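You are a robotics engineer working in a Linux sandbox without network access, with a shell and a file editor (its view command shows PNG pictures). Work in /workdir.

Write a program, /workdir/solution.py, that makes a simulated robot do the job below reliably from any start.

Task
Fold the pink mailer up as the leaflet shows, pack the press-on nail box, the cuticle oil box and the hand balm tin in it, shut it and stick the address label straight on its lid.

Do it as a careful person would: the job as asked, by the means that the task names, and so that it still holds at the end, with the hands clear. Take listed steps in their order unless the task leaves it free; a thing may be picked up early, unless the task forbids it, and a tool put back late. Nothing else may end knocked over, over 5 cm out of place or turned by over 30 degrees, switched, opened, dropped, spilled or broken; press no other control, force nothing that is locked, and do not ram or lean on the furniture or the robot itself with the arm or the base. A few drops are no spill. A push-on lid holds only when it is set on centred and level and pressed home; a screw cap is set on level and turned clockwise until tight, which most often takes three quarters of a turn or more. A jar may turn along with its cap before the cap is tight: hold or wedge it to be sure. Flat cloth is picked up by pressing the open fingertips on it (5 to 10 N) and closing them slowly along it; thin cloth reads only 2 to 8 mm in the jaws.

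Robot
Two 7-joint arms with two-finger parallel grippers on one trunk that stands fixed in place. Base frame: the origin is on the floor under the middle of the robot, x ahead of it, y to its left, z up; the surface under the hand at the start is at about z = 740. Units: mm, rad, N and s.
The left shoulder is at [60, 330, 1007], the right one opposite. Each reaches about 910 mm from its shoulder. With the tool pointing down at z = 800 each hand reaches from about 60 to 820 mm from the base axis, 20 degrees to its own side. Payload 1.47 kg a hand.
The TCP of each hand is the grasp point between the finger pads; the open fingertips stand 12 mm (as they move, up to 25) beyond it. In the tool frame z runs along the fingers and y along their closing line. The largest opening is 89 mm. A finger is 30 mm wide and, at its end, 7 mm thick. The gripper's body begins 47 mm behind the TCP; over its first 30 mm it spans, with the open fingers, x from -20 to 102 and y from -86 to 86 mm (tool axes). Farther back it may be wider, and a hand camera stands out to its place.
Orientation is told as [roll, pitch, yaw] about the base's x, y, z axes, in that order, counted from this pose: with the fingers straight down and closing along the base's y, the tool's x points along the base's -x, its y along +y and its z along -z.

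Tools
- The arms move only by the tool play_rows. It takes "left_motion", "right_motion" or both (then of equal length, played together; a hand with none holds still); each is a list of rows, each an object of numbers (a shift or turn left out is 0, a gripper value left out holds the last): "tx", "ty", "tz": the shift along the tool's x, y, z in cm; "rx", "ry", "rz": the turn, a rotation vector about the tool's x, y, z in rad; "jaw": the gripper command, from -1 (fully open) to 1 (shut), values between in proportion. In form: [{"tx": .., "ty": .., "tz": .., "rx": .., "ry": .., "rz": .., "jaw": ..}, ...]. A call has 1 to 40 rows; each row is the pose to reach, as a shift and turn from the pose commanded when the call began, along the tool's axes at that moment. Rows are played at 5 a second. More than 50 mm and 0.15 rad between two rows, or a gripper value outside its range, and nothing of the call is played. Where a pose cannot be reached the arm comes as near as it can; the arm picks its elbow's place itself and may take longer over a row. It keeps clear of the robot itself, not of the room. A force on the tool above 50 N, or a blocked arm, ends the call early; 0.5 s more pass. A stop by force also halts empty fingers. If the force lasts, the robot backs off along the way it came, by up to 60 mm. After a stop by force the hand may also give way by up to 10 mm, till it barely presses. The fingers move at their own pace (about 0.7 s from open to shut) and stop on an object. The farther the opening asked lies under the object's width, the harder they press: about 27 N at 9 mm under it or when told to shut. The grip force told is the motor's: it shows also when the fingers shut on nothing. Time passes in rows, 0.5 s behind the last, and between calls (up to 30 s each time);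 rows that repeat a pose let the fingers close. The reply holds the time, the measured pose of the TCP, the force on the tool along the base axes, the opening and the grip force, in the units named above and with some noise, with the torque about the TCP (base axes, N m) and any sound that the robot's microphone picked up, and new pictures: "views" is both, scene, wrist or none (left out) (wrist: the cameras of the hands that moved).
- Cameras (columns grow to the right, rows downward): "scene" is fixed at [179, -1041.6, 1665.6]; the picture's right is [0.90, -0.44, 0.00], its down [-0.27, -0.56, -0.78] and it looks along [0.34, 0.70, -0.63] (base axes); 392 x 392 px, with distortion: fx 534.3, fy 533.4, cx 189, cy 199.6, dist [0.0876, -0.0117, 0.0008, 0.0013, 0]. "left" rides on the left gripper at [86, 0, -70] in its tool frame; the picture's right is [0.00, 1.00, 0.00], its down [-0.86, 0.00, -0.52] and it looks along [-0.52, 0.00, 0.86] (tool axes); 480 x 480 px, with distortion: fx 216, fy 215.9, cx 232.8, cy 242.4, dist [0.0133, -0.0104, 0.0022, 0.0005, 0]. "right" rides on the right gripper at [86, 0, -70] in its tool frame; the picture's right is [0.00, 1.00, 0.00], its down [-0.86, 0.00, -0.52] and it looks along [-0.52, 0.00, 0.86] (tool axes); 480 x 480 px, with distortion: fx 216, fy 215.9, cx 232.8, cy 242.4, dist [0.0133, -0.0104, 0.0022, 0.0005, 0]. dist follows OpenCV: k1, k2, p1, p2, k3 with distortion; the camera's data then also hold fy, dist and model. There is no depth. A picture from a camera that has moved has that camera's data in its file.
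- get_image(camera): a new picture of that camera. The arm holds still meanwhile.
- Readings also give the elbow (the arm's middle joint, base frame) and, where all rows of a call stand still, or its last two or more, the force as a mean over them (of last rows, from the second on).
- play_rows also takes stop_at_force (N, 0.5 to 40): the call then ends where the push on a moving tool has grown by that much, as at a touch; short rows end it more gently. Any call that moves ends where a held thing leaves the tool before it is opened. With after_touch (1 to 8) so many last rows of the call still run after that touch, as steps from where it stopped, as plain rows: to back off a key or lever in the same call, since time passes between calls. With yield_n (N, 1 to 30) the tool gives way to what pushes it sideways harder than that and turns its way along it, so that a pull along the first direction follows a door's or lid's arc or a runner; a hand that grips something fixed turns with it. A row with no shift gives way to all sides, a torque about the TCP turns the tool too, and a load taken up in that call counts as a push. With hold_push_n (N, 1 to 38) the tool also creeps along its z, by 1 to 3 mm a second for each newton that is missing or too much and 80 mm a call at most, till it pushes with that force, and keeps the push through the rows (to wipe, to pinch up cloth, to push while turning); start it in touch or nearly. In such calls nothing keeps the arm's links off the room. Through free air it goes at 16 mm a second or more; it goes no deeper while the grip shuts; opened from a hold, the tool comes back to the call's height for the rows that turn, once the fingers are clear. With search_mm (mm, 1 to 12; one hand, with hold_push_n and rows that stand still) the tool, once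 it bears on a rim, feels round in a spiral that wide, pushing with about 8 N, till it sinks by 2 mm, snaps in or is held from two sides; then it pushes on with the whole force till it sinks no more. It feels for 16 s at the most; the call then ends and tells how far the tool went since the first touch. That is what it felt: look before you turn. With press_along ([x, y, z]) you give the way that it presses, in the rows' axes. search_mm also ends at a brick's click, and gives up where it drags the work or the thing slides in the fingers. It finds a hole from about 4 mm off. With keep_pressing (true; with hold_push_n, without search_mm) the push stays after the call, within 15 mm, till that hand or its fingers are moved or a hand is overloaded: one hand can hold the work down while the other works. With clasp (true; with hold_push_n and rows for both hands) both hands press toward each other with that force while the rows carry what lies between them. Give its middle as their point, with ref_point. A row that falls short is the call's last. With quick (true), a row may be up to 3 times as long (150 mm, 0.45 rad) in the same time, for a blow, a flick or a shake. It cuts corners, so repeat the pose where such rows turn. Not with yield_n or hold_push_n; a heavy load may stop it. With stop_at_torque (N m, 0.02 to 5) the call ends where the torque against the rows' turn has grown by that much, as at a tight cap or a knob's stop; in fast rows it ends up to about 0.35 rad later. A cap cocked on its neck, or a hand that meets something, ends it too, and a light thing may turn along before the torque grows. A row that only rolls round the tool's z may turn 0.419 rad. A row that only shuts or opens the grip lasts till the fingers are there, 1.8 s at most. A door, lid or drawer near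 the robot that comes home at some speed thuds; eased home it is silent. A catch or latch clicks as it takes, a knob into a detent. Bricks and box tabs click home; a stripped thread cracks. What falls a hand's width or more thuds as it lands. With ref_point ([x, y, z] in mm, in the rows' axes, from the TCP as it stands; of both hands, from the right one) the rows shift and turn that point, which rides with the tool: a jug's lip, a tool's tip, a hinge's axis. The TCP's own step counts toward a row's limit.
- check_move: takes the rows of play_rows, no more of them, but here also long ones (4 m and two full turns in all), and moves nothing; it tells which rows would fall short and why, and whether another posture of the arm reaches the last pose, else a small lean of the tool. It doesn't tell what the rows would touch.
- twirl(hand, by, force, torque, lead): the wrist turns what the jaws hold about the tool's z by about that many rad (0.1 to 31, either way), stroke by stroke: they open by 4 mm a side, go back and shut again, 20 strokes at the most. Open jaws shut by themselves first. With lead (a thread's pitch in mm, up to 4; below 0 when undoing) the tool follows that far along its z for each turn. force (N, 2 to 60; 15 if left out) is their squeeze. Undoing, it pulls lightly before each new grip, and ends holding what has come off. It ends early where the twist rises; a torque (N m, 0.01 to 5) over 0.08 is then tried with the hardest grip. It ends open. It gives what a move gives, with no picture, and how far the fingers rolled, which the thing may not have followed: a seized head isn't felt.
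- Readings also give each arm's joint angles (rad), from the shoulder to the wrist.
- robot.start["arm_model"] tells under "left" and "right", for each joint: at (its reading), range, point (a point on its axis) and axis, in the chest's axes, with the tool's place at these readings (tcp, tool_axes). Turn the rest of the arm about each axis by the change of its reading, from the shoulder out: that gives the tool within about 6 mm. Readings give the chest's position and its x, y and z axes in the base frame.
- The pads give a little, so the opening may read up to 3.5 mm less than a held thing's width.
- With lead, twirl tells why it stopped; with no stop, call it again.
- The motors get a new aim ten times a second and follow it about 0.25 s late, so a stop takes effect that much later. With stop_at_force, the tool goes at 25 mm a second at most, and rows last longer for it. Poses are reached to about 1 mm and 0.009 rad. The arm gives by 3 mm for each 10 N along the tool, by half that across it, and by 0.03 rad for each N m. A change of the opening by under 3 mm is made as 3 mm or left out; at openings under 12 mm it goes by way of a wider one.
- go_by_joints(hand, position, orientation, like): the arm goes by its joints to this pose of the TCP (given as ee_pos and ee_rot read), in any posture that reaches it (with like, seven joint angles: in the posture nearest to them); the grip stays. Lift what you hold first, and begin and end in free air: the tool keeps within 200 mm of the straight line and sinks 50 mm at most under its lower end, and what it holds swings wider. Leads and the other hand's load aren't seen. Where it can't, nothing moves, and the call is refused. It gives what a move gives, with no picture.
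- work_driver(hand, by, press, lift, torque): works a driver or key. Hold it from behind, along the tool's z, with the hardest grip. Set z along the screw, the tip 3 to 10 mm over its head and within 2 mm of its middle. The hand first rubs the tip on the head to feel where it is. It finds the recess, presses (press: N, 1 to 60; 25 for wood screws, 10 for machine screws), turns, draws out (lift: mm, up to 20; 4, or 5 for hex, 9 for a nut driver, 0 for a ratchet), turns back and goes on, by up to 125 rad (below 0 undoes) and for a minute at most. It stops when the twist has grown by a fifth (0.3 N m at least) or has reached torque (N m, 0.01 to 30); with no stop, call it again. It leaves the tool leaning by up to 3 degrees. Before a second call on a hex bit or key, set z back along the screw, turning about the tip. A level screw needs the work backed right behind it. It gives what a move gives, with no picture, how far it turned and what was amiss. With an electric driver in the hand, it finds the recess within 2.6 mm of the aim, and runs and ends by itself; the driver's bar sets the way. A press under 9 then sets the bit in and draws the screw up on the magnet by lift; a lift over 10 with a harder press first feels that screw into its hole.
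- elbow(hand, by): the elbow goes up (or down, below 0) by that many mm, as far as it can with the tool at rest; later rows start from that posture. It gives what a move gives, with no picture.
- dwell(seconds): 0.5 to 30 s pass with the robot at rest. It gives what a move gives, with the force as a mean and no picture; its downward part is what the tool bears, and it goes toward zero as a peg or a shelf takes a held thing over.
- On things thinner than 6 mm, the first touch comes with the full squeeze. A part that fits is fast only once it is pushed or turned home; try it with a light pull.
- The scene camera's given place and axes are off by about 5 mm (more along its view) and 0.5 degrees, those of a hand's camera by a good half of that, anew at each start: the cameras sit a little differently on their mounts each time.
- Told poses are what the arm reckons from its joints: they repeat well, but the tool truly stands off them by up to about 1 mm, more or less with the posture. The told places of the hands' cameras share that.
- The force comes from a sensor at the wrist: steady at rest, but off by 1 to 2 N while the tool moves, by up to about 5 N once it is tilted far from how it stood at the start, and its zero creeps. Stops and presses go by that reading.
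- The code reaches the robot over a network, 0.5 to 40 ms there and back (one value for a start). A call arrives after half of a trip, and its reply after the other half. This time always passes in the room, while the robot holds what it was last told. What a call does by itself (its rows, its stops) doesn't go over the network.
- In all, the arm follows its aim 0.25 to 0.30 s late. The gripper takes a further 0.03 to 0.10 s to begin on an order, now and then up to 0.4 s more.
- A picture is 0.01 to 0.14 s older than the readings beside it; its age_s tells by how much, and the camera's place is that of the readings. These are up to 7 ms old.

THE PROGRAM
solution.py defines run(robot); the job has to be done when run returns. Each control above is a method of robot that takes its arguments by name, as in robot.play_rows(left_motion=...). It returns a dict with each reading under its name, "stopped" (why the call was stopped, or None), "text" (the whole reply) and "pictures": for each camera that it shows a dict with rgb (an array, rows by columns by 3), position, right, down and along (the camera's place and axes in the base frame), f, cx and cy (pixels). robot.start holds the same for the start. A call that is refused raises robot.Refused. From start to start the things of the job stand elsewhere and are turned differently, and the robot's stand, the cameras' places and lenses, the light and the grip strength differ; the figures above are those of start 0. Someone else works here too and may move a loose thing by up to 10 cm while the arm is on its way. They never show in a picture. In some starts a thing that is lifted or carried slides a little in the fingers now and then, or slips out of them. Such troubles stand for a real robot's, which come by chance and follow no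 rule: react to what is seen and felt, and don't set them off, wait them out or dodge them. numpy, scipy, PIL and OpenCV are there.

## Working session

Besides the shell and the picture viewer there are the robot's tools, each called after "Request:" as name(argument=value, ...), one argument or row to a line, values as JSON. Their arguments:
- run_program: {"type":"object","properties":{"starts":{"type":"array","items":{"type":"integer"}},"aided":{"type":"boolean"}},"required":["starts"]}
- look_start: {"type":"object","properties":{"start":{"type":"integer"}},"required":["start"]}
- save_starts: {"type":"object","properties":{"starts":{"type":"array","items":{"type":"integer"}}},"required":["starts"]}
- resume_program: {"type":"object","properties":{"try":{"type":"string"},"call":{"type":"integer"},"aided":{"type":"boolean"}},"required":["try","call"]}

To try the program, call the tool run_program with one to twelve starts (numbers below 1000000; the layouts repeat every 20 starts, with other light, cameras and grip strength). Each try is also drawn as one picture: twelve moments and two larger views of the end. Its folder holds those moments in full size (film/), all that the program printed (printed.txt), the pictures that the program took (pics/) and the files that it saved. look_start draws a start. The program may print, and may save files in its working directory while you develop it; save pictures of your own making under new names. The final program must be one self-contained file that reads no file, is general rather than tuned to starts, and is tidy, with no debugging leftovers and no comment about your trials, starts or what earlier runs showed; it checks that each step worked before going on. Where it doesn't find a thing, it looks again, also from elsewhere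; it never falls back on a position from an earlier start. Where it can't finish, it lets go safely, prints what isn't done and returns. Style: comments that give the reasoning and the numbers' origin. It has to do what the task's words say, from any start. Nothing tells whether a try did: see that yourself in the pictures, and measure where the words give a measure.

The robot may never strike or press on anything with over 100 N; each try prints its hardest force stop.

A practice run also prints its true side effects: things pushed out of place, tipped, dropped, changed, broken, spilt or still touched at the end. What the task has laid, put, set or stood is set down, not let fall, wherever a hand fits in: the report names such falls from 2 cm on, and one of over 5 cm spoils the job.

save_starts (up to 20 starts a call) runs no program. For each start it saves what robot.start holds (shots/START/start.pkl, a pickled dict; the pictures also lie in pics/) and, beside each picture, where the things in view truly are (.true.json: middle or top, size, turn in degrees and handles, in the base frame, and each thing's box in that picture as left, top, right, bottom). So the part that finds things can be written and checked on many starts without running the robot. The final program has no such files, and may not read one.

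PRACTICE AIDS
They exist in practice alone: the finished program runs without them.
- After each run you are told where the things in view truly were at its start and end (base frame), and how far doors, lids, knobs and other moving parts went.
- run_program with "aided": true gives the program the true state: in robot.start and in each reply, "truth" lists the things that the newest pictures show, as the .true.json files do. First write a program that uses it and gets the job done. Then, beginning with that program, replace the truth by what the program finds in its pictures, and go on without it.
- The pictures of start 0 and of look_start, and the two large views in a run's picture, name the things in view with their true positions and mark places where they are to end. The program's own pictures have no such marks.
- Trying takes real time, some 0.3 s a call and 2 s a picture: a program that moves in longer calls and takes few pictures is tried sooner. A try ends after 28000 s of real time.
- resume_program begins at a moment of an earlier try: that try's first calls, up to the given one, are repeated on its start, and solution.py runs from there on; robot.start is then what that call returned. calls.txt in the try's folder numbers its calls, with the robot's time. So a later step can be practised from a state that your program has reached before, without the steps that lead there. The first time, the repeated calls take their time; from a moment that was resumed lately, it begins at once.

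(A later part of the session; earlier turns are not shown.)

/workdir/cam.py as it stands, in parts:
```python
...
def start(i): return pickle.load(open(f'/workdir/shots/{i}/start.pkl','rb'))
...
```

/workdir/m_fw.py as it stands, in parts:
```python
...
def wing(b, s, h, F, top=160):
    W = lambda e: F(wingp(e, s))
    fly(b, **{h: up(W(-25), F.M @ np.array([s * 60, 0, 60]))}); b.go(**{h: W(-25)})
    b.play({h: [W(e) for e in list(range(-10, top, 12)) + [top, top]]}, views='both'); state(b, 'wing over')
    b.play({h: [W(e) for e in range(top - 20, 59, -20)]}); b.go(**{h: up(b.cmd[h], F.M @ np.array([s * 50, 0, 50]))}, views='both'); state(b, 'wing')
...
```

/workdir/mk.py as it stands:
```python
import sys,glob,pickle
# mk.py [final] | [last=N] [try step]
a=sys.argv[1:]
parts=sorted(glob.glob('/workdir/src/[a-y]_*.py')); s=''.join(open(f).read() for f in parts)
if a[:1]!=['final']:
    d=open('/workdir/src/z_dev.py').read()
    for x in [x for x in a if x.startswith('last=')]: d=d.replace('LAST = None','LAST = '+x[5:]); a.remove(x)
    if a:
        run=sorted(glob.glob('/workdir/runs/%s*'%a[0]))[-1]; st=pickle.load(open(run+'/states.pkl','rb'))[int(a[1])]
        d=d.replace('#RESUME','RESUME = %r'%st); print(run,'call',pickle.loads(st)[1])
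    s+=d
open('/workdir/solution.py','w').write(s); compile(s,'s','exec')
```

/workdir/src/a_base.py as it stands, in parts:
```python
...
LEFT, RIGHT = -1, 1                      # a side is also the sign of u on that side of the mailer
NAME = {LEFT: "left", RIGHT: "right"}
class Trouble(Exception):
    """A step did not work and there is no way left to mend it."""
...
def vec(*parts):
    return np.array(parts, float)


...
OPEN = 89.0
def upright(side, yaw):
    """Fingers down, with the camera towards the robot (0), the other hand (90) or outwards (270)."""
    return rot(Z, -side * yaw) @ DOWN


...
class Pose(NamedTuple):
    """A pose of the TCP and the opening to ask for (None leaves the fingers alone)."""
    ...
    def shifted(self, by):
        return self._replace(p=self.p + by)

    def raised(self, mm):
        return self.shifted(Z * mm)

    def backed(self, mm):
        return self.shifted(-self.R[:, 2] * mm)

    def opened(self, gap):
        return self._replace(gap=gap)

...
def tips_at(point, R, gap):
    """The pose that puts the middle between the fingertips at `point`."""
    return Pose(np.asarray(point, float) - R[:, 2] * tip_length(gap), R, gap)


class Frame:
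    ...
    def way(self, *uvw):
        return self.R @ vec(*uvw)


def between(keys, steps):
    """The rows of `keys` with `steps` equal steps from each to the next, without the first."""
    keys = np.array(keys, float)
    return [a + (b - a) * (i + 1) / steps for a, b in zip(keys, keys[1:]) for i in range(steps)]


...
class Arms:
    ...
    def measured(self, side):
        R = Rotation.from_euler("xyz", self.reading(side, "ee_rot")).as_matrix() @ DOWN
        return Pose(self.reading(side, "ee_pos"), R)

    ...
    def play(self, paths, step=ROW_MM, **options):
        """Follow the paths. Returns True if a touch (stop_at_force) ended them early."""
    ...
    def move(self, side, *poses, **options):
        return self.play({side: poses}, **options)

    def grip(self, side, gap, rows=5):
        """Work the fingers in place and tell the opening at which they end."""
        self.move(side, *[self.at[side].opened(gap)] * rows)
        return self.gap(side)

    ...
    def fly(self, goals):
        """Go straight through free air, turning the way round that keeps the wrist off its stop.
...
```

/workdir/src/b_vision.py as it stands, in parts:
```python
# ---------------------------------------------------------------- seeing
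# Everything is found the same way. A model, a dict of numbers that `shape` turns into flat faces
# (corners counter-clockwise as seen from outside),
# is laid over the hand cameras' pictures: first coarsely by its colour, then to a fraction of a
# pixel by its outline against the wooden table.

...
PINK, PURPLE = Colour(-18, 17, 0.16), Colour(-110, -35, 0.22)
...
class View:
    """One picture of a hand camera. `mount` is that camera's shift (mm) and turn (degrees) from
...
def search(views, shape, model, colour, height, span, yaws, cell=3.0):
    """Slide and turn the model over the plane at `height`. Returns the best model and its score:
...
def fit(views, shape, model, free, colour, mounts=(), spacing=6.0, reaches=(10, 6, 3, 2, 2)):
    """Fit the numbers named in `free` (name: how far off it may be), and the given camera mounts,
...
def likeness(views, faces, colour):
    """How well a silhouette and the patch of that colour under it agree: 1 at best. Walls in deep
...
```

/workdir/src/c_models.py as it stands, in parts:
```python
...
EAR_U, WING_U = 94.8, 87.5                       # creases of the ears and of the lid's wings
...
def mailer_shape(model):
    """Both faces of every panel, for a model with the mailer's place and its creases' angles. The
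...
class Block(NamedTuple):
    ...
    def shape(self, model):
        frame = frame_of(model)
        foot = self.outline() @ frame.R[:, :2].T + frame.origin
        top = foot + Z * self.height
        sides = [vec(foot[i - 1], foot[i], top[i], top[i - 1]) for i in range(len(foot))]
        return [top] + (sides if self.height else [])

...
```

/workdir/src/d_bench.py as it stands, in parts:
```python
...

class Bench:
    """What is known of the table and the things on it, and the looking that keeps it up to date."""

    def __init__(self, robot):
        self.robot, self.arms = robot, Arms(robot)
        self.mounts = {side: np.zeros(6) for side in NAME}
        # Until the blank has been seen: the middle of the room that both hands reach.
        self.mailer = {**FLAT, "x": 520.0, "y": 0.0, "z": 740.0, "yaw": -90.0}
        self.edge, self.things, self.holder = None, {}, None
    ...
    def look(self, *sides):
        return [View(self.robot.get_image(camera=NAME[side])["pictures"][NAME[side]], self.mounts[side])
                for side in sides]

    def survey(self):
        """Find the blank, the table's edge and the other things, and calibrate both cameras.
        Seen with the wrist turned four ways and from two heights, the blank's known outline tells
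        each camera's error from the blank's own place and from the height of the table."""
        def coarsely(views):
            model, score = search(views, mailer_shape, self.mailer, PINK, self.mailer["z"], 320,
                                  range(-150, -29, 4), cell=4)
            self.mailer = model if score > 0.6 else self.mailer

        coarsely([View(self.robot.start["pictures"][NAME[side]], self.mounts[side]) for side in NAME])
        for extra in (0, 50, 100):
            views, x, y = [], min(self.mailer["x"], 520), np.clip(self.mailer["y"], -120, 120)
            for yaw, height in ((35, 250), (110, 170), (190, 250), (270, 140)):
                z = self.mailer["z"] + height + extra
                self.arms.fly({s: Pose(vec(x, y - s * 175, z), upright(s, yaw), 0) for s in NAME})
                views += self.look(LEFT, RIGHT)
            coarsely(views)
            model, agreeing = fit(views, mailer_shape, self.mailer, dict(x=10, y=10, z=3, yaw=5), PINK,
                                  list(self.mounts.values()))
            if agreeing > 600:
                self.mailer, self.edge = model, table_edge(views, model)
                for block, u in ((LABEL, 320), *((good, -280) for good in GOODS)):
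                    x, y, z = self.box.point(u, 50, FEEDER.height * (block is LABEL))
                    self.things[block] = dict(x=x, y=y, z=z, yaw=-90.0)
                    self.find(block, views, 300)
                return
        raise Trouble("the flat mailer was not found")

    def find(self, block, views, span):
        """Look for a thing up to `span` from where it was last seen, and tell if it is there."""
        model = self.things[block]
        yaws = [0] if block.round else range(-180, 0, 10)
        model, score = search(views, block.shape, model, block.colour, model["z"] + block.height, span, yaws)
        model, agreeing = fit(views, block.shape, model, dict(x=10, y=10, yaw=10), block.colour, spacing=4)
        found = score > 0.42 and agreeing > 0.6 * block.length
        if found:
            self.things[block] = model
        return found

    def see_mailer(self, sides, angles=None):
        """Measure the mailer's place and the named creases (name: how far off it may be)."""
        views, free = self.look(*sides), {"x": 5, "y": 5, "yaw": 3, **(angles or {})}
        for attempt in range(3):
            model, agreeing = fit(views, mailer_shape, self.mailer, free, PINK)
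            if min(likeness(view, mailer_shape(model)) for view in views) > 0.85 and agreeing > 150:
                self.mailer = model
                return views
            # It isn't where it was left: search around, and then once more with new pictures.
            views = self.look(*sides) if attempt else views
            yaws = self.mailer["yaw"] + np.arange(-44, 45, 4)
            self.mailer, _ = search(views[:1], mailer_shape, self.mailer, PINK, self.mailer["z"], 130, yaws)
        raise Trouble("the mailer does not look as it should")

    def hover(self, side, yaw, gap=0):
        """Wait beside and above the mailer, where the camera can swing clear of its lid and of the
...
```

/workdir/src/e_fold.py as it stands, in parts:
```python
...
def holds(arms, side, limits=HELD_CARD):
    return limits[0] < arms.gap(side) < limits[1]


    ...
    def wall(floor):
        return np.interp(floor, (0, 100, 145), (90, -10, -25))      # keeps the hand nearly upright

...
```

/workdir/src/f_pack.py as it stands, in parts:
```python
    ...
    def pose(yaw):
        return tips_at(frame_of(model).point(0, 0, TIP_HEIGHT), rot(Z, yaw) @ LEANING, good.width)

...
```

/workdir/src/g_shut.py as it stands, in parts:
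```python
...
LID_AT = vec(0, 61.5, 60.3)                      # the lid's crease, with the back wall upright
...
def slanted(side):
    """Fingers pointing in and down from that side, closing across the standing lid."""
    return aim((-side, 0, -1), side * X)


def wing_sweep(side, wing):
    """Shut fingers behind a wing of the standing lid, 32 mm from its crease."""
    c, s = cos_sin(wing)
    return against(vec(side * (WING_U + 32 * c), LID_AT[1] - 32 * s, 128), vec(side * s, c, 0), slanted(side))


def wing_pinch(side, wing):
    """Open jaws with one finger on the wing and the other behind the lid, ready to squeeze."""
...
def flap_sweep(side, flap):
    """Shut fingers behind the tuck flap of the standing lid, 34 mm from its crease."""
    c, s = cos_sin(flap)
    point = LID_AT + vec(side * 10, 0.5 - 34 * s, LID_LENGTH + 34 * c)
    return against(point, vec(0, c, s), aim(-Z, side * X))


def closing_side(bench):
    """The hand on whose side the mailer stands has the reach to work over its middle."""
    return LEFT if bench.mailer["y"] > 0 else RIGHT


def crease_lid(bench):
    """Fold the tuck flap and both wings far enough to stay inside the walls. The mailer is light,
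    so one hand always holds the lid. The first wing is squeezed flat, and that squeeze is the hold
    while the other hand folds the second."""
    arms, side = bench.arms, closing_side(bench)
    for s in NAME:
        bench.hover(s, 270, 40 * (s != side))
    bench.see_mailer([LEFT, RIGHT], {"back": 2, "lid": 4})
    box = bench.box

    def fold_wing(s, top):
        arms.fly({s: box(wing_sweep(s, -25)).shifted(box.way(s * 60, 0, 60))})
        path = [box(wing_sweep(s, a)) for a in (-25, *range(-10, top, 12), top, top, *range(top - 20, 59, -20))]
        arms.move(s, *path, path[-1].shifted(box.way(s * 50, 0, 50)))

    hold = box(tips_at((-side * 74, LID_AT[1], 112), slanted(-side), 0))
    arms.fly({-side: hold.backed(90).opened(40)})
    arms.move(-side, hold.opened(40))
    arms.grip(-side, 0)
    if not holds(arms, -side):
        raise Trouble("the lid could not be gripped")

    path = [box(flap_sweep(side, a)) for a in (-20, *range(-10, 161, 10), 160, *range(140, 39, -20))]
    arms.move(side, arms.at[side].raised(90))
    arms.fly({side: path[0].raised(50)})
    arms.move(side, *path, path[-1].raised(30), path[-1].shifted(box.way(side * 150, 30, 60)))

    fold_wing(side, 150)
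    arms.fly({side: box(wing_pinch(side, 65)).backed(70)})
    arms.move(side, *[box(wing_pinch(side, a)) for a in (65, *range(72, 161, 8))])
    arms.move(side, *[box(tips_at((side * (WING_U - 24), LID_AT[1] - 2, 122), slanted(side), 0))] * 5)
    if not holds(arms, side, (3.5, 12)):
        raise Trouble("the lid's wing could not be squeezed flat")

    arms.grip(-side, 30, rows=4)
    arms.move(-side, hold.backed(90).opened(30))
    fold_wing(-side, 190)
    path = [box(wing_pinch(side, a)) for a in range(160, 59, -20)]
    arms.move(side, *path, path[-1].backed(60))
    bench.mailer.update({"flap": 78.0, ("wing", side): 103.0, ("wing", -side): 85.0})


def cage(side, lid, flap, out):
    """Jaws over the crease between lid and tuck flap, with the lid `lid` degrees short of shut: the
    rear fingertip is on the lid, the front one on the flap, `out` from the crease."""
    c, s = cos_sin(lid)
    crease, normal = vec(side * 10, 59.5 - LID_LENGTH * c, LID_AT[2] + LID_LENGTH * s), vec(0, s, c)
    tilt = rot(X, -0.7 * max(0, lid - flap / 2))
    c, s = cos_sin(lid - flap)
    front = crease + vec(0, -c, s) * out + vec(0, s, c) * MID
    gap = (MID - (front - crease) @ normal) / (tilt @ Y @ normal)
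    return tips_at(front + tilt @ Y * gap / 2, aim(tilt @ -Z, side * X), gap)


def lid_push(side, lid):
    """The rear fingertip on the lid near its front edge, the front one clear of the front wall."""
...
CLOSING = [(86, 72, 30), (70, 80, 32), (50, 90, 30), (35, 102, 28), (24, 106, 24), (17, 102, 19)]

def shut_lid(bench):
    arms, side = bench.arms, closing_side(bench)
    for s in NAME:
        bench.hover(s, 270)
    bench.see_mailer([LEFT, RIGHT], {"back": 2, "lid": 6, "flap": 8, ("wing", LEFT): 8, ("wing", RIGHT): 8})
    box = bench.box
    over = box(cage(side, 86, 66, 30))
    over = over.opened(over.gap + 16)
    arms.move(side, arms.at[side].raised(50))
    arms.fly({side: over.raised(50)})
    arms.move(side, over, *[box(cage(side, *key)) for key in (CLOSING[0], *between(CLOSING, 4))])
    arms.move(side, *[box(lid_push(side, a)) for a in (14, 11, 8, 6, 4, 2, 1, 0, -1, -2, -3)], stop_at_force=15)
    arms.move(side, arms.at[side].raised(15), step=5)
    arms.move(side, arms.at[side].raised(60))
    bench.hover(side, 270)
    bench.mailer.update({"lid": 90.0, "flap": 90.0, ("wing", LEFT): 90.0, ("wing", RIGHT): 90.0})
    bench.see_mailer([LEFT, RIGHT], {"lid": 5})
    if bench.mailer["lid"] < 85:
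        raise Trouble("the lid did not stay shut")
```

```bash
cd /workdir && python3 - <<'E'
import re
def sub(f,a,b,n=1):
    s=open(f).read(); assert s.count(a)>=1,(f,a); assert n==0 or s.count(a)==n,(f,a,s.count(a)); open(f,'w').write(s.replace(a,b))
sub('src/b_vision.py','''# Everything is found the same way. A model, a dict of numbers that `shape` turns into flat faces
# (corners counter-clockwise as seen from outside),
# is laid over the hand cameras' pictures: first coarsely by its colour, then to a fraction of a
# pixel by its outline against the wooden table.''','''# Everything is found the same way. A model is a dict of numbers that a `shape` turns into flat
# faces, with their corners counter-clockwise as seen from outside. It is laid over the hand cameras'
# pictures: first coarsely by its colour, then to a fraction of a pixel by its outline on the table.''')
sub('src/d_bench.py','''        coarsely([View(self.robot.start["pictures"][NAME[side]], self.mounts[side]) for side in NAME])
        for extra in (0, 50, 100):
            views, x, y = [], min(self.mailer["x"], 520), np.clip(self.mailer["y"], -120, 120)
            for yaw, height in ((35, 250), (110, 170), (190, 250), (270, 140)):
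                z = self.mailer["z"] + height + extra
                self.arms.fly({s: Pose(vec(x, y - s * 175, z), upright(s, yaw), 0) for s in NAME})
                views += self.look(LEFT, RIGHT)
            coarsely(views)
            model, agreeing = fit(views, mailer_shape, self.mailer, dict(x=10, y=10, z=3, yaw=5), PINK,
                                  list(self.mounts.values()))
''','''        coarsely([View(self.robot.start["pictures"][NAME[side]], self.mounts[side]) for side in NAME])
        for extra in (0, 30, 60):
            views, x, y = [], min(self.mailer["x"], 520), np.clip(self.mailer["y"], -120, 120)
            for yaw, ahead, aside, height in SURVEY:
                place = vec(x + ahead, y, self.mailer["z"] + height + extra)
                self.arms.fly({s: Pose(place - s * aside * Y, upright(s, yaw), 60) for s in NAME})
                views += self.look(LEFT, RIGHT)
            coarsely(views)
            model, agreeing = fit(views, mailer_shape, self.mailer, dict(x=10, y=10, z=1, yaw=5), PINK,
                                  list(self.mounts.values()))
''')
sub('src/d_bench.py','''class Bench:''','''# The wrist's yaw, and how far ahead of, beside and above the blank's middle the hands look from.
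SURVEY = [(25, 40, 150, 270), (110, 0, 175, 200), (190, -40, 150, 270), (270, 0, 150, 170), (280, 40, 110, 280)]


class Bench:''')
sub('src/d_bench.py','''        found = score > 0.42 and agreeing > 0.6 * block.length
''','''        found = agreeing > 0.6 * block.length and likeness(views, block.shape(model), block.colour) > 0.6
''')
sub('src/d_bench.py','''        model, score = search(views, block.shape,''','''        model, _ = search(views, block.shape,''')
sub('src/d_bench.py','''min(likeness(view, mailer_shape(model)) for view in views) > 0.85 and''','''likeness(views, mailer_shape(model), PINK) > 0.85 and''')
sub('src/z_dev.py','''[round(float(likeness(v, shape(m))), 2) for v in views] if shape is mailer_shape else \'\'''','''round(float(likeness(views, shape(m), colour)), 2), [round(float(likeness([v], shape(m), colour)), 2) for v in views] if len(views) == 2 else \'\'''')
E
python3 mk.py 059 8; cat runs/059_start0/calls.txt | tail -12
```

```text
/workdir/runs/059_start0 call 192
193 321.4 s play_rows
194 327.5 s play_rows
195 328.2 s play_rows
196 335.0 s play_rows
197 335.0 s get_image
198 335.1 s get_image
199 335.5 s get_image
200 335.5 s get_image
201 335.8 s get_image
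202 335.9 s get_image
203 336.0 s get_image
204 336.1 s get_image
```

Request:
resume_program(
  try="059_start0",
  call=192,
  aided=true,
)

```text
start 0: the program ran to its end; ended at 401 s after 42 calls; force stops 0; side effects: nail mailer lid is still touched; nail mailer flap is still touched; picture: runs/061_start0/film.png
truly, at the start (base frame, mm): pink mailer middle [543.0, -113.0, 741.0], turned -74.0 degrees; press-on nail box middle [511.0, 213.0, 748.0], turned -100.0 degrees; pink mailer inside top [546.0, -112.0, 743.0], turned -74.0 degrees; cuticle oil box middle [623.0, 210.0, 750.0], turned 48.0 degrees; hand balm tin middle [696.0, 126.0, 749.0], turned -86.0 degrees; address label middle [532.0, -436.0, 815.0], turned -99.0 degrees; pink mailer right outer wall middle [579.0, -236.0, 741.0], turned to -0.0 degrees (shut 90.0, open 0.0); pink mailer right front ear middle [493.0, -254.0, 741.0], turned to -0.0 degrees (shut 90.0, open 0.0); pink mailer right wall top middle [588.0, -267.0, 741.0], turned to 0.0 degrees (shut 90.0, open 0.0); pink mailer right inner wall middle [597.0, -298.0, 741.0], turned to 0.0 degrees (shut 90.0, open 0.0); pink mailer right back ear middle [660.0, -205.0, 741.0], turned to 0.0 degrees (shut 90.0, open 0.0); pink mailer front wall middle [458.0, -138.0, 741.0], turned to 0.0 degrees (shut 90.0, open 0.0); label feeder middle [583.0, -443.0, 777.0], turned -99.0 degrees; pink mailer back wall middle [628.0, -88.0, 741.0], turned to -0.0 degrees (shut 90.0, open 0.0); pink mailer left inner wall middle [488.0, 72.0, 741.0], turned to 0.0 degrees (shut 90.0, open 0.0); pink mailer left wall top middle [497.0, 41.0, 741.0], turned to 0.0 degrees (shut 90.0, open 0.0)
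truly, at the end (base frame, mm): pink mailer middle [385.0, -337.0, 770.0], turned -90.0 degrees; press-on nail box middle [391.0, -285.0, 779.0], turned -180.0 degrees; pink mailer inside top [389.0, -337.0, 771.0], turned -90.0 degrees; cuticle oil box middle [392.0, -343.0, 781.0], turned 0.0 degrees; hand balm tin middle [383.0, -385.0, 781.0], turned -57.0 degrees; address label middle [532.0, -436.0, 815.0], turned -99.0 degrees; pink mailer tuck flap middle [425.0, -336.0, 938.0], turned to 95.8 degrees (shut 90.0, open 0.0); pink mailer lid middle [450.0, -337.0, 882.0], turned to 2.5 degrees (shut 90.0, open 0.0); pink mailer right lid wing middle [428.0, -419.0, 885.0], turned to 103.0 degrees (shut 90.0, open 0.0); pink mailer right wall top middle [389.0, -432.0, 831.0], turned to 81.3 degrees (shut 90.0, open 0.0); pink mailer back wall middle [446.0, -337.0, 796.0], turned to 89.9 degrees (shut 90.0, open 0.0); pink mailer left wall top middle [389.0, -242.0, 828.0], turned to 93.9 degrees (shut 90.0, open 0.0); pink mailer right inner wall middle [387.0, -429.0, 802.0], turned to 97.9 degrees (shut 90.0, open 0.0); pink mailer front wall middle [328.0, -337.0, 804.0], turned to 89.9 degrees (shut 90.0, open 0.0); pink mailer right outer wall middle [387.0, -436.0, 801.0], turned to 89.6 degrees (shut 90.0, open 0.0); pink mailer left inner wall middle [387.0, -246.0, 799.0], turned to 85.4 degrees (shut 90.0, open 0.0)
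truly, parts that move: pink mailer right outer wall turns from 90 (shut) to 0 (open) degrees: -0 at the start, -0 to 90.1 on the way, 89.6 at the end; pink mailer right front ear turns from 90 (shut) to 0 (open) degrees: -0 at the start, -0 to 89.7 on the way, 89.5 at the end; pink mailer right wall top turns from 90 (shut) to 0 (open) degrees: 0 at the start, 0 to 98.9 on the way, 81.3 at the end; pink mailer right inner wall turns from 90 (shut) to 0 (open) degrees: 0 at the start, 0 to 100.2 on the way, 97.9 at the end; pink mailer right back ear turns from 90 (shut) to 0 (open) degrees: 0 at the start, 0 to 89.7 on the way, 89.5 at the end; pink mailer front wall turns from 90 (shut) to 0 (open) degrees: 0 at the start, 0 to 90.7 on the way, 89.9 at the end; pink mailer back wall turns from 90 (shut) to 0 (open) degrees: -0 at the start, -0 to 91.3 on the way, 89.9 at the end; pink mailer left inner wall turns from 90 (shut) to 0 (open) degrees: 0 at the start, 0 to 99.9 on the way, 85.4 at the end
TROUBLE in 9 shut the lid call 232 the mailer does not look as it should
```

```bash
cd /workdir && cut -c1-260 runs/061_start0/log.txt | head -120
```

```text
==== STEP 8 fold the lid's flaps call 192
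#193 crease_lid:1111/hover:632/fly:227 t=321.4  l7  
      l [426 112 941] F[0 0 0] w39.7 q[-59  47 105 125 -47  76 -58] r [ 429 -356  940] F[0 0 0] w0.0 q[  62  -36  -59  138  -33   67 -121]
      T (448 -120 741 -90 0) LFE=90 LIW=98 LOW=90 LWT=81 RFE=90 RIW=98 ROW=90 RWT=81
#194 crease_lid:1111/hover:633/fly:227 t=327.6  l28  
      l [426 112 941] F[0 0 0] w39.7 q[-92  12 125 128 -11  59 130] r [ 429 -356  940] F[0 0 0] w0.0 q[  62  -36  -59  138  -33   67 -121]
      T (448 -120 741 -90 0) LFE=90 LIW=98 LOW=90 LWT=81 RFE=90 RIW=98 ROW=90 RWT=81
#195 crease_lid:1111/hover:632/fly:227 t=328.4  r1  
      l [426 112 941] F[0 0 0] w39.7 q[-92  12 125 128 -11  59 129] r [ 429 -358  939] F[0 0 0] w0.0 q[  62  -36  -59  138  -33   67 -122]
      T (448 -120 741 -90 0) LFE=90 LIW=98 LOW=90 LWT=81 RFE=90 RIW=98 ROW=90 RWT=81
#196 crease_lid:1111/hover:633/fly:227 t=335.1  r31  
      l [426 112 941] F[0 0 0] w39.7 q[-92  12 125 128 -11  59 129] r [ 429 -359  939] F[0 0 1] w0.0 q[ 19 -19 -22 139  -8  58  92]
      T (448 -120 741 -90 0) LFE=90 LIW=98 LOW=90 LWT=81 RFE=90 RIW=98 ROW=90 RWT=81
#197 picture left
#198 picture right
FIT pink mailer agree 372 like 0.95 [0.97, 0.93] x=448.2 y=-118.8 yaw=-89.9 back=88.6 lid=-1.1 ERR [0.2 1.2 0.1] BW=89 FW=90 LBE=90 LFE=90 LIW=98 LOW=90 LWT=81 RBE=90 RFE=90 RIW=98 ROW=90 RWT=81
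#199 crease_lid:1121/fly:227 t=337.3  l6  
      l [510  36 934] F[0 0 0] w39.7 q[-100  -18  114  121   72   63   64] r [ 429 -359  939] F[0 0 0] w0.0 q[ 19 -19 -22 139  -8  58  92]
      T (448 -120 741 -90 0) LIW=98 LOW=90 LWT=81 RFE=90 ROW=90 RWT=81
#200 crease_lid:1122 t=338.3  l2  
      l [510 -27 869] F[0 0 0] w39.7 q[-104  -30  125  117   86   62   60] r [ 429 -358  939] F[0 0 0] w0.0 q[ 19 -19 -22 139  -8  58  92]
      T (448 -120 741 -90 0) BW=89 FW=90 LIW=98 LOW=90 LWT=81 RWT=81
#201 crease_lid:1123/grip:203 t=340.2  l5  
      l [510 -28 869] F[0 0 0] w2.9 q[-104  -30  125  117   86   61   60] r [ 429 -358  939] F[0 0 0] w0.0 q[ 19 -19 -22 139  -8  58  92]
      T (450 -120 742 -90 0) BW=89 FW=90 LIW=98 LOW=90 LWT=81 RWT=81
#202 crease_lid:1128 t=341.1  r2  
      l [510 -28 869] F[0 0 0] w2.9 q[-104  -30  125  117   86   61   60] r [ 429 -359 1029] F[0 0 0] w0.0 q[ 18 -23 -19 128  -7  74  92]
      T (450 -120 742 -90 0) BW=89 FW=90 LIW=98 LOW=90 LWT=81 RWT=81
#203 crease_lid:1129/fly:227 t=343.0  r6  
      l [510 -28 869] F[0 0 1] w2.9 q[-104  -30  125  117   86   61   60] r [ 538 -130 1015] F[ 0 -1  0] w0.0 q[ 27   8  -5 100   1  73 112]
      T (450 -120 742 -90 0) BW=90 FW=90 LIW=98 LOW=90 LWT=81 RWT=81
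#204 crease_lid:1130 t=349.9  r32  
      l [510 -28 869] F[0 0 0] w2.9 q[-104  -30  125  117   87   61   60] r [ 524 -280 1028] F[0 0 0] w0.0 q[ 18  -3 -12 110   0  73  96]
      T (450 -120 742 -90 0) BW=90 FW=90 LIW=98 LOW=90 LWT=81 RWT=81 TF=76
#205 crease_lid:1132/fold_wing:1116/fly:227 t=351.9  r6  
      l [510 -28 869] F[ 0  0 -1] w2.9 q[-104  -30  125  117   87   62   60] r [ 540 -306  945] F[0 0 0] w0.0 q[  9  13 -28 113  50  80  51]
      T (450 -120 742 -90 0) BW=90 FW=90 LIW=98 LOW=90 LWT=81 RWT=81 TF=76
#206 crease_lid:1132/fold_wing:1118 t=358.0  r24  
      l [510 -28 869] F[0 0 0] w2.9 q[-104  -30  125  117   87   62   60] r [ 486 -297  935] F[0 0 0] w0.0 q[ 10   3 -27 126  46  74  50]
      T (450 -120 742 -90 0) BW=90 FW=90 LIW=98 LOW=90 LWT=81 RLW=72 RWT=81 TF=76
#207 crease_lid:1133/fly:227 t=360.4  r5  
      l [510 -28 869] F[0 0 0] w2.9 q[-104  -30  125  117   87   62   60] r [ 539 -280  928] F[0 0 0] w40.0 q[  7  25 -22  97  42  94  39]
      T (450 -120 742 -90 0) BW=90 LIW=98 LOW=90 LWT=81 RBE=90 RLW=72 RWT=81 TF=76
#208 crease_lid:1134 t=363.7  r14  
      l [510 -27 869] F[2 2 0] w3.2 q[-104  -30  125  117   87   61   60] r [ 506 -202  880] F[-1 -2  0] w17.3 q[ 17  10 -19 128  58  62  50]
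      T (452 -120 742 -89 0) LIW=98 LOW=90 LWT=81 RBE=90 RIW=98 RLW=159 RWT=81 TF=76
#209 crease_lid:1135 t=365.2  r5  
      l [510 -27 869] F[2 2 0] w3.2 q[-104  -30  125  117   87   62   60] r [ 509 -200  880] F[-1 -3  0] w7.7 q[ 17  10 -19 127  57  62  50]
      T (451 -120 742 -90 0) LIW=98 LOW=90 LWT=81 RBE=90 RIW=98 RLW=172 RWT=81 TF=76
#210 crease_lid:1139/grip:203 t=366.8  l4  
      l [510 -27 870] F[0 2 0] w30.1 q[-104  -30  125  117   87   62   60] r [ 510 -201  880] F[ 0 -3  0] w7.7 q[ 17  10 -19 127  58  62  50]
      T (452 -120 741 -90 0) LIW=98 LLW=2 LOW=90 LWT=81 RBE=90 RIW=98 RLW=172 RWT=81 TF=76
#211 crease_lid:1140 t=367.9  l2  
      l [510  36 933] F[0 0 0] w30.1 q[-100  -17  115  121   72   63   64] r [ 510 -200  880] F[0 0 1] w7.7 q[ 17  10 -19 127  58  62  50]
      T (452 -118 742 -91 0) BW=90 RBE=90 RFE=90 RIW=98 RLW=172 ROW=90 RWT=81 TF=76
#212 crease_lid:1141/fold_wing:1116/fly:227 t=369.4  l1  
      l [538  67 946] F[ 0  0 -1] w0.0 q[-107  -21  115  116   72   70   63] r [ 510 -200  880] F[0 0 0] w7.7 q[ 17  10 -19 127  58  62  50]
      T (452 -118 741 -91 0) BW=90 RBE=90 RFE=90 RIW=98 RLW=172 ROW=90 RWT=81 TF=76
#213 crease_lid:1141/fold_wing:1118 t=375.9  l29  
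      l [484  60 936] F[ 0  0 -1] w0.0 q[-92  -7 108 128  65  56  65] r [ 510 -200  880] F[0 0 0] w7.7 q[ 17  10 -19 127  58  62  50]
      T (457 -113 741 -96 0) BW=90 LLW=82 RBE=90 RFE=90 RIW=98 RLW=172 ROW=90 RWT=81 TF=76
#214 crease_lid:1143 t=378.4  r10  
      l [484  59 936] F[0 0 0] w0.0 q[-92  -7 108 128  65  56  65] r [ 537 -276  921] F[0 0 0] w38.4 q[  8  25 -23  98  42  93  39]
      T (461 -111 741 -94 0) LIW=98 LLW=82 LOW=90 LWT=81 RBE=90 RLW=103 ROW=90 RWT=81 TF=76
==== STEP 9 shut the lid call 214
#215 shut_lid:1176/hover:633/fly:227 t=380.1  l6  
      l [428 116 941] F[0 1 0] w0.0 q[-100   10  132  129   -9   58  127] r [ 536 -276  922] F[0 0 1] w38.4 q[  8  25 -23  98  42  93  39]
      T (461 -111 741 -94 0) LLW=82 LWT=81 RBE=90 RFE=90 RIW=98 RLW=103 ROW=90 RWT=81 TF=76
#216 shut_lid:1176/hover:633/fly:227 t=382.1  r7  
      l [428 116 941] F[0 0 0] w0.0 q[-99  10 131 129  -9  59 127] r [ 430 -354  940] F[0 0 0] w0.0 q[ 17 -19 -19 139  -7  58  92]
      T (461 -111 741 -94 0) LIW=98 LLW=82 LOW=90 LWT=81 RBE=90 RFE=90 RIW=98 RLW=103 ROW=90 RWT=81
#217 picture left
#218 picture right
FIT pink mailer agree 264 like 0.96 [0.97, 0.94] x=460.5 y=-111.9 yaw=-93.5 back=89.1 lid=0.5 flap=78.0 wing-1=85.2 wing+1=103.7 ERR [-0.5 -0.9  0.5] BW=90 FW=90 LBE=90 LFE=90 LIW=98 LLW=82 LOW=90 LWT=81 RBE=90 RFE=90 RIW=98 RLW=103 ROW=90 RWT=81 TF=76
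#219 shut_lid:1181 t=383.3  r2  
      l [428 116 941] F[0 0 0] w0.0 q[-99  10 131 129  -9  59 127] r [ 429 -355  990] F[0 0 0] w0.0 q[ 18 -22 -20 133  -8  67  93]
      T (461 -111 741 -94 0) LIW=98 LLW=82 LOW=90 LWT=81 RFE=90 RIW=98 RLW=103 ROW=90 RWT=81 TF=76
#220 shut_lid:1182/fly:227 t=385.8  r6  
      l [428 116 941] F[0 0 0] w0.0 q[-99  10 131 129  -9  59 127] r [ 515 -127  984] F[0 0 1] w53.1 q[ 23  38  -9  63  18 115 109]
      T (461 -111 741 -94 0) BW=90 LIW=98 LLW=82 LOW=90 LWT=81 RBE=90 RIW=98 RLW=103 RWT=81 TF=76
#221 shut_lid:1183 t=391.0  r23  
      l [428 116 941] F[0 0 0] w0.0 q[-99  10 131 129  -9  59 127] r [ 445 -118  842] F[ 4  1 10] w82.9 q[ 37   4  -8 135   0  39 122]
      T (449 -109 741 -93 0) BW=91 FW=90 LLW=87 LWT=95 L=42 RFE=90 RIW=98 RLW=103 ROW=90 RWT=81 TF=116
#222 shut_lid:1184 t=394.3  r11 stop_at_force=15 !! stopped in row 11 (right hand): the force on the tool changed by as much as was asked; the commanded pose now lies on the row's line, as far along as the tool got
      l [428 116 941] F[0 0 0] w0.0 q[-99  10 131 129  -9  59 127] r [ 425 -118  833] F[-1 -3  8] w85.1 q[ 38   2  -8 140  -2  36 125]
      T (431 -109 741 -93 0) BW=91 FW=90 LLW=88 LWT=94 L=47 RFE=90 RIW=98 RLW=103 ROW=90 RWT=81 TF=116
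#223 shut_lid:1185 t=395.9  r3  
      l [428 116 941] F[0 0 0] w0.0 q[-99  10 131 129  -9  59 127] r [ 427 -118  852] F[-1 -5 13] w76.5 q[ 38  -1  -7 139  -3  38 126]
      T (430 -109 741 -93 0) BW=91 FW=90 LLW=87 LWT=94 L=38 RFE=90 RIW=98 RLW=103 ROW=90 RWT=81 TF=116
#224 shut_lid:1186 t=396.8  r2  !! stopped in row 2 (right hand): the held thing left the tool; the commanded pose is now the measured one
      l [428 116 941] F[0 0 0] w0.0 q[-99  10 131 129  -9  59 127] r [ 426 -118  904] F[0 0 0] w63.7 q[ 37  -6  -7 135  -2  49 125]
      T (427 -109 741 -93 0) BW=91 FW=90 LLW=82 LWT=94 L=19 RIW=98 RLW=103 ROW=90 RWT=81 TF=83
#225 shut_lid:1186 t=398.3  r1  
      l [428 116 941] F[0 0 0] w0.0 q[-99  10 131 129  -9  59 127] r [ 425 -118  907] F[0 0 0] w63.7 q[ 37  -6  -6 135  -3  49 126]
      T (427 -109 741 -93 0) BW=91 FW=90 LLW=82 LWT=94 L=19 RIW=98 RLW=103 ROW=90 RWT=81 TF=76
#226 shut_lid:1187/hover:633/fly:227 t=400.0  r6  
      l [428 116 941] F[0 0 0] w0.0 q[-99  10 131 129  -9  59 127] r [ 426 -346  939] F[ 0 -1 -1] w54.1 q[ 24 -20 -25 140 -10  59  96]
      T (384 -338 770 -90 4) BW=90 FW=90 LLW=82 LWT=94 L=2 RBE=90 RIW=98 RLW=103 RWT=81 TF=96
#227 picture left
#228 picture right
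FIT pink mailer agree 87 like 0.2 [0.08, 0.2] x=443.3 y=-111.5 yaw=-90.6 lid=90.5 ERR [ 59.3 226.5  -0.6] BW=90 FW=90 LBE=90 LFE=90 LIW=85 LLW=82 LOW=90 LWT=94 L=2 RBE=90 RFE=90 RIW=98 RLW=103 ROW=90 RWT=81 TF=96
FIT pink mailer agree 21 like 0.21 [0.23, 0.21] x=431.2 y=-116.2 yaw=-68.3 lid=90.0 ERR [ 47.2 221.8  21.7] BW=90 FW=90 LBE=90 LFE=90 LIW=85 LLW=82 LOW=90 LWT=94 L=2 RBE=90 RFE=90 RIW=98 RLW=103 ROW=90 RWT=81 TF=96
#229 picture left
#230 picture right
FIT pink mailer agree 12 like 0.21 [0.2, 0.21] x=432.0 y=-113.0 yaw=-68.5 lid=90.0 ERR [ 47.  225.   21.5] BW=90 FW=90 LBE=90 LFE=90 LIW=85 LLW=82 LOW=90 LWT=94 L=2 RBE=90 RFE=90 RIW=98 RLW=103 ROW=90 RWT=81 TF=96
#231 picture left
#232 picture right
TROUBLE the mailer does not look as it should
#233 picture left
#234 picture right
```

View /workdir/runs/061_start0/film.png

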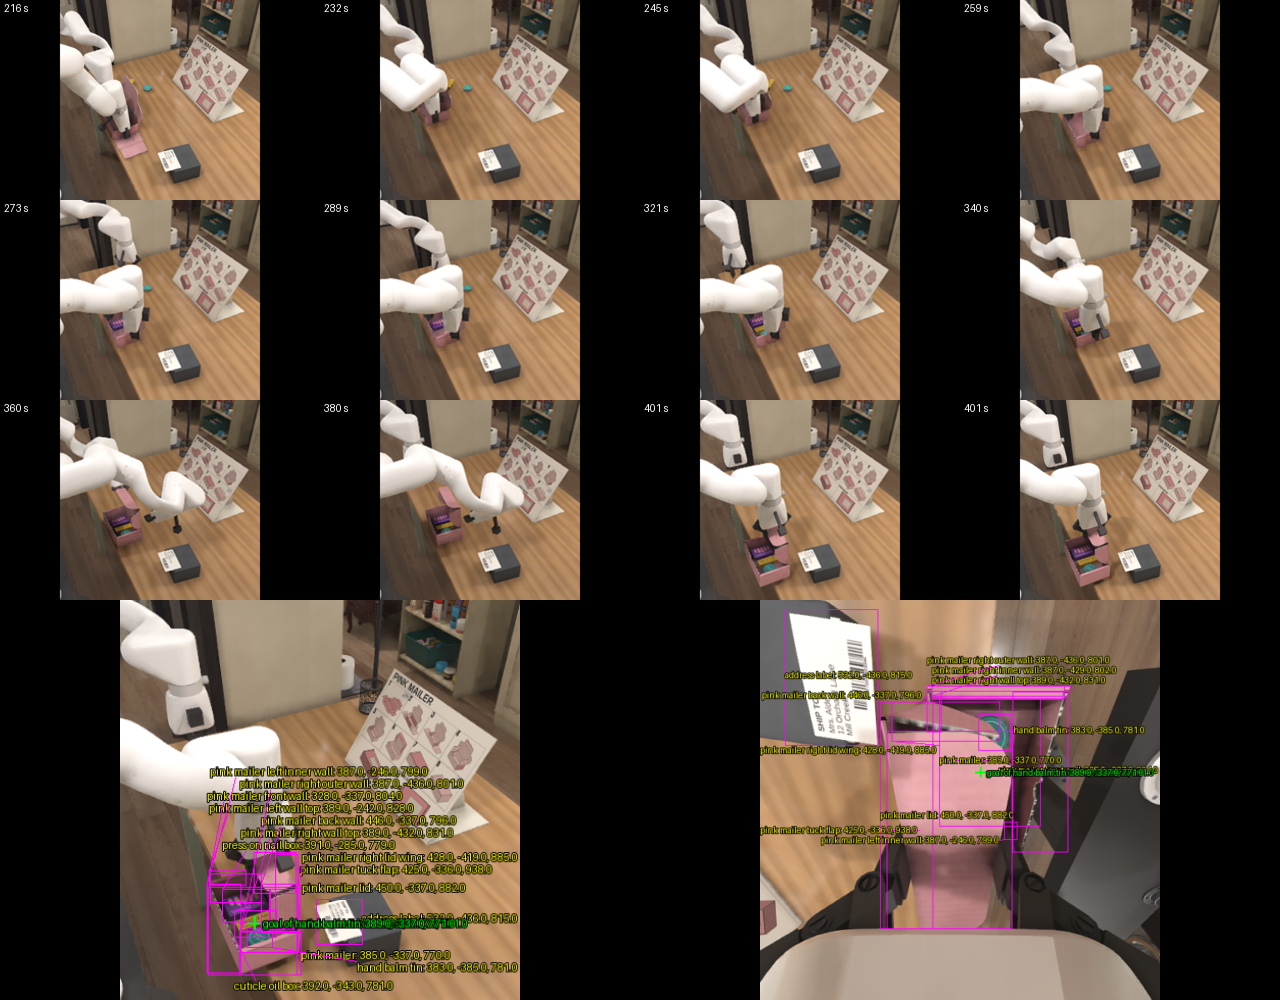

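```bash
cd /workdir && cat > /tmp/sub.py <<'E'
def sub(f,a,b,n=1):
    f='/workdir/src/'+f if '/' not in f else f
    s=open(f).read(); assert s.count(a)>=1,(f,a); assert n==0 or s.count(a)==n,(f,a,s.count(a)); open(f,'w').write(s.replace(a,b))
def cut(f,a,b,new):
    """replace from the start of a up to (not including) b"""
    f='/workdir/src/'+f; s=open(f).read(); i=s.index(a); j=s.index(b,i+1) if b else len(s); open(f,'w').write(s[:i]+new+s[j:])
E
python3 - <<'E'
exec(open('/tmp/sub.py').read())
cut('g_shut.py','def crease_lid','def cage','''def crease_lid(bench):
    """Fold the tuck flap and both wings far enough to stay inside the walls. The mailer is light,
    so one hand always holds the lid. A wing is swept round and then squeezed flat, which leaves it
    at 103 degrees; that squeeze is also the hold while the other hand folds the second wing."""
    arms, side = bench.arms, closing_side(bench)
    for s in NAME:
        bench.hover(s, 270, 40 * (s != side))
    bench.see_mailer([LEFT, RIGHT], {"back": 2, "lid": 4})
    box = bench.box

    def fold_wing(s):
        arms.fly({s: box(wing_sweep(s, -25)).shifted(box.way(s * 60, 0, 60))})
        path = [box(wing_sweep(s, a)) for a in (-25, *range(-10, 150, 12), 150, 150, *range(130, 59, -20))]
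        arms.move(s, *path, path[-1].shifted(box.way(s * 50, 0, 50)))
        arms.fly({s: box(wing_pinch(s, 65)).backed(70)})
        arms.move(s, *[box(wing_pinch(s, a)) for a in (65, *range(72, 161, 8))],
                  *[box(tips_at((s * (WING_U - 24), LID_AT[1] - 2, 122), slanted(s), 0))] * 5)
        if not holds(arms, s, (3.5, 12)):
            raise Trouble("the lid's wing could not be squeezed flat")

    hold = box(tips_at((-side * 74, LID_AT[1], 112), slanted(-side), 0))
    arms.fly({-side: hold.backed(90).opened(40)})
    arms.move(-side, hold.opened(40))
    arms.grip(-side, 0)
    if not holds(arms, -side):
        raise Trouble("the lid could not be gripped")

    path = [box(flap_sweep(side, a)) for a in (-20, *range(-10, 161, 10), 160, *range(140, 39, -20))]
    arms.move(side, arms.at[side].raised(90))
    arms.fly({side: path[0].raised(50)})
    arms.move(side, *path, path[-1].raised(30), path[-1].shifted(box.way(side * 150, 30, 60)))

    fold_wing(side)
    arms.grip(-side, 30, rows=4)
    arms.move(-side, hold.backed(90).opened(30))
    fold_wing(-side)
    release = {s: [box(wing_pinch(s, a)) for a in range(160, 79, -20)] for s in NAME}
    arms.play({s: path + [path[-1].backed(70)] for s, path in release.items()})
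    bench.mailer.update({"flap": 78.0, ("wing", LEFT): 103.0, ("wing", RIGHT): 103.0})


''')
cut('g_shut.py','def shut_lid',None,'''def shut_lid(bench):
    arms, side = bench.arms, closing_side(bench)
    for s in NAME:
        bench.hover(s, 270)
    for attempt in range(3):
        bench.see_mailer([LEFT, RIGHT], {"back": 2, "lid": 6, "flap": 8, ("wing", LEFT): 8, ("wing", RIGHT): 8})
        box = bench.box
        over = box(cage(side, 86, 66, 30))
        over = over.opened(over.gap + 16)
        arms.move(side, arms.at[side].raised(50))
        arms.fly({side: over.raised(50)})
        path = [box(cage(side, *key)) for key in (CLOSING[0], *between(CLOSING, 4))]
        arms.move(side, over, *path)
        arms.move(side, *[box(lid_push(side, a)) for a in (14, 11, 8, 6, 4, 2, 1, 0, -1, -2, -3)], stop_at_force=15)
        if arms.measured(side).p[2] < box(lid_push(side, 5)).p[2]:
            arms.move(side, arms.at[side].raised(15), step=5)
            arms.move(side, arms.at[side].raised(60))
            bench.hover(side, 270)
            bench.mailer.update({"lid": 90.0, "flap": 90.0, ("wing", LEFT): 90.0, ("wing", RIGHT): 90.0})
            bench.see_mailer([LEFT, RIGHT], {"lid": 5})
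            if bench.mailer["lid"] > 85:
                return
        else:
            # Something stands on a wall. Lifted straight, the jaws would take the mailer with them.
            arms.move(side, *[pose.opened(OPEN) for pose in path[::-2]], over.raised(50).opened(OPEN))
            bench.hover(side, 270)
    raise Trouble("the lid did not stay shut")
''')
E
python3 mk.py 059 8
```

```text
/workdir/runs/059_start0 call 192
```

Request:
resume_program(
  try="059_start0",
  call=192,
  aided=true,
)

```text
start 0: the program ran to its end; ended at 449 s after 58 calls; force stops 0; side effects: none; picture: runs/062_start0/film.png
truly, at the start (base frame, mm): pink mailer middle [543.0, -113.0, 741.0], turned -74.0 degrees; press-on nail box middle [511.0, 213.0, 748.0], turned -100.0 degrees; pink mailer inside top [546.0, -112.0, 743.0], turned -74.0 degrees; cuticle oil box middle [623.0, 210.0, 750.0], turned 48.0 degrees; hand balm tin middle [696.0, 126.0, 749.0], turned -86.0 degrees; address label middle [532.0, -436.0, 815.0], turned -99.0 degrees; pink mailer right outer wall middle [579.0, -236.0, 741.0], turned to -0.0 degrees (shut 90.0, open 0.0); pink mailer right front ear middle [493.0, -254.0, 741.0], turned to -0.0 degrees (shut 90.0, open 0.0); pink mailer right wall top middle [588.0, -267.0, 741.0], turned to 0.0 degrees (shut 90.0, open 0.0); pink mailer right inner wall middle [597.0, -298.0, 741.0], turned to 0.0 degrees (shut 90.0, open 0.0); pink mailer right back ear middle [660.0, -205.0, 741.0], turned to 0.0 degrees (shut 90.0, open 0.0); pink mailer front wall middle [458.0, -138.0, 741.0], turned to 0.0 degrees (shut 90.0, open 0.0); label feeder middle [583.0, -443.0, 777.0], turned -99.0 degrees; pink mailer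 back wall middle [628.0, -88.0, 741.0], turned to -0.0 degrees (shut 90.0, open 0.0); pink mailer left inner wall middle [488.0, 72.0, 741.0], turned to 0.0 degrees (shut 90.0, open 0.0); pink mailer left wall top middle [497.0, 41.0, 741.0], turned to 0.0 degrees (shut 90.0, open 0.0)
truly, at the end (base frame, mm): pink mailer inside top [451.0, -119.0, 743.0], turned -88.0 degrees; address label middle [450.0, -142.0, 802.0], turned -90.0 degrees; pink mailer lid middle [448.0, -119.0, 799.0], turned to 90.1 degrees (shut 90.0, open 0.0); pink mailer right wall top middle [450.0, -214.0, 801.0], turned to 81.3 degrees (shut 90.0, open 0.0); pink mailer right lid wing middle [450.0, -201.0, 778.0], turned to 103.2 degrees (shut 90.0, open 0.0); pink mailer right inner wall middle [450.0, -210.0, 773.0], turned to 98.0 degrees (shut 90.0, open 0.0); pink mailer right outer wall middle [451.0, -217.0, 771.0], turned to 89.6 degrees (shut 90.0, open 0.0); pink mailer tuck flap middle [391.0, -121.0, 772.0], turned to 89.5 degrees (shut 90.0, open 0.0); pink mailer front wall middle [388.0, -121.0, 771.0], turned to 89.4 degrees (shut 90.0, open 0.0); pink mailer back wall middle [506.0, -117.0, 771.0], turned to 91.0 degrees (shut 90.0, open 0.0); pink mailer left wall top middle [444.0, -24.0, 801.0], turned to 80.7 degrees (shut 90.0, open 0.0); pink mailer left inner wall middle [445.0, -28.0, 773.0], turned to 98.5 degrees (shut 90.0, open 0.0); pink mailer left outer wall middle [444.0, -21.0, 771.0], turned to 89.6 degrees (shut 90.0, open 0.0); label feeder middle [583.0, -443.0, 777.0], turned -99.0 degrees
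truly, parts that move: pink mailer right outer wall turns from 90 (shut) to 0 (open) degrees: -0 at the start, -0 to 89.6 on the way, 89.6 at the end; pink mailer right front ear turns from 90 (shut) to 0 (open) degrees: -0 at the start, -0 to 89.5 on the way, 89.5 at the end; pink mailer right wall top turns from 90 (shut) to 0 (open) degrees: 0 at the start, 0 to 81.3 on the way, 81.3 at the end; pink mailer right inner wall turns from 90 (shut) to 0 (open) degrees: 0 at the start, 0 to 98 on the way, 98 at the end; pink mailer right back ear turns from 90 (shut) to 0 (open) degrees: 0 at the start, 0 to 89.5 on the way, 89.5 at the end; pink mailer front wall turns from 90 (shut) to 0 (open) degrees: 0 at the start, 0 to 89.9 on the way, 89.4 at the end; pink mailer back wall turns from 90 (shut) to 0 (open) degrees: -0 at the start, -0 to 91.3 on the way, 91 at the end; pink mailer left inner wall turns from 90 (shut) to 0 (open) degrees: 0 at the start, 0 to 98.5 on the way, 98.5 at the end
DONE
```

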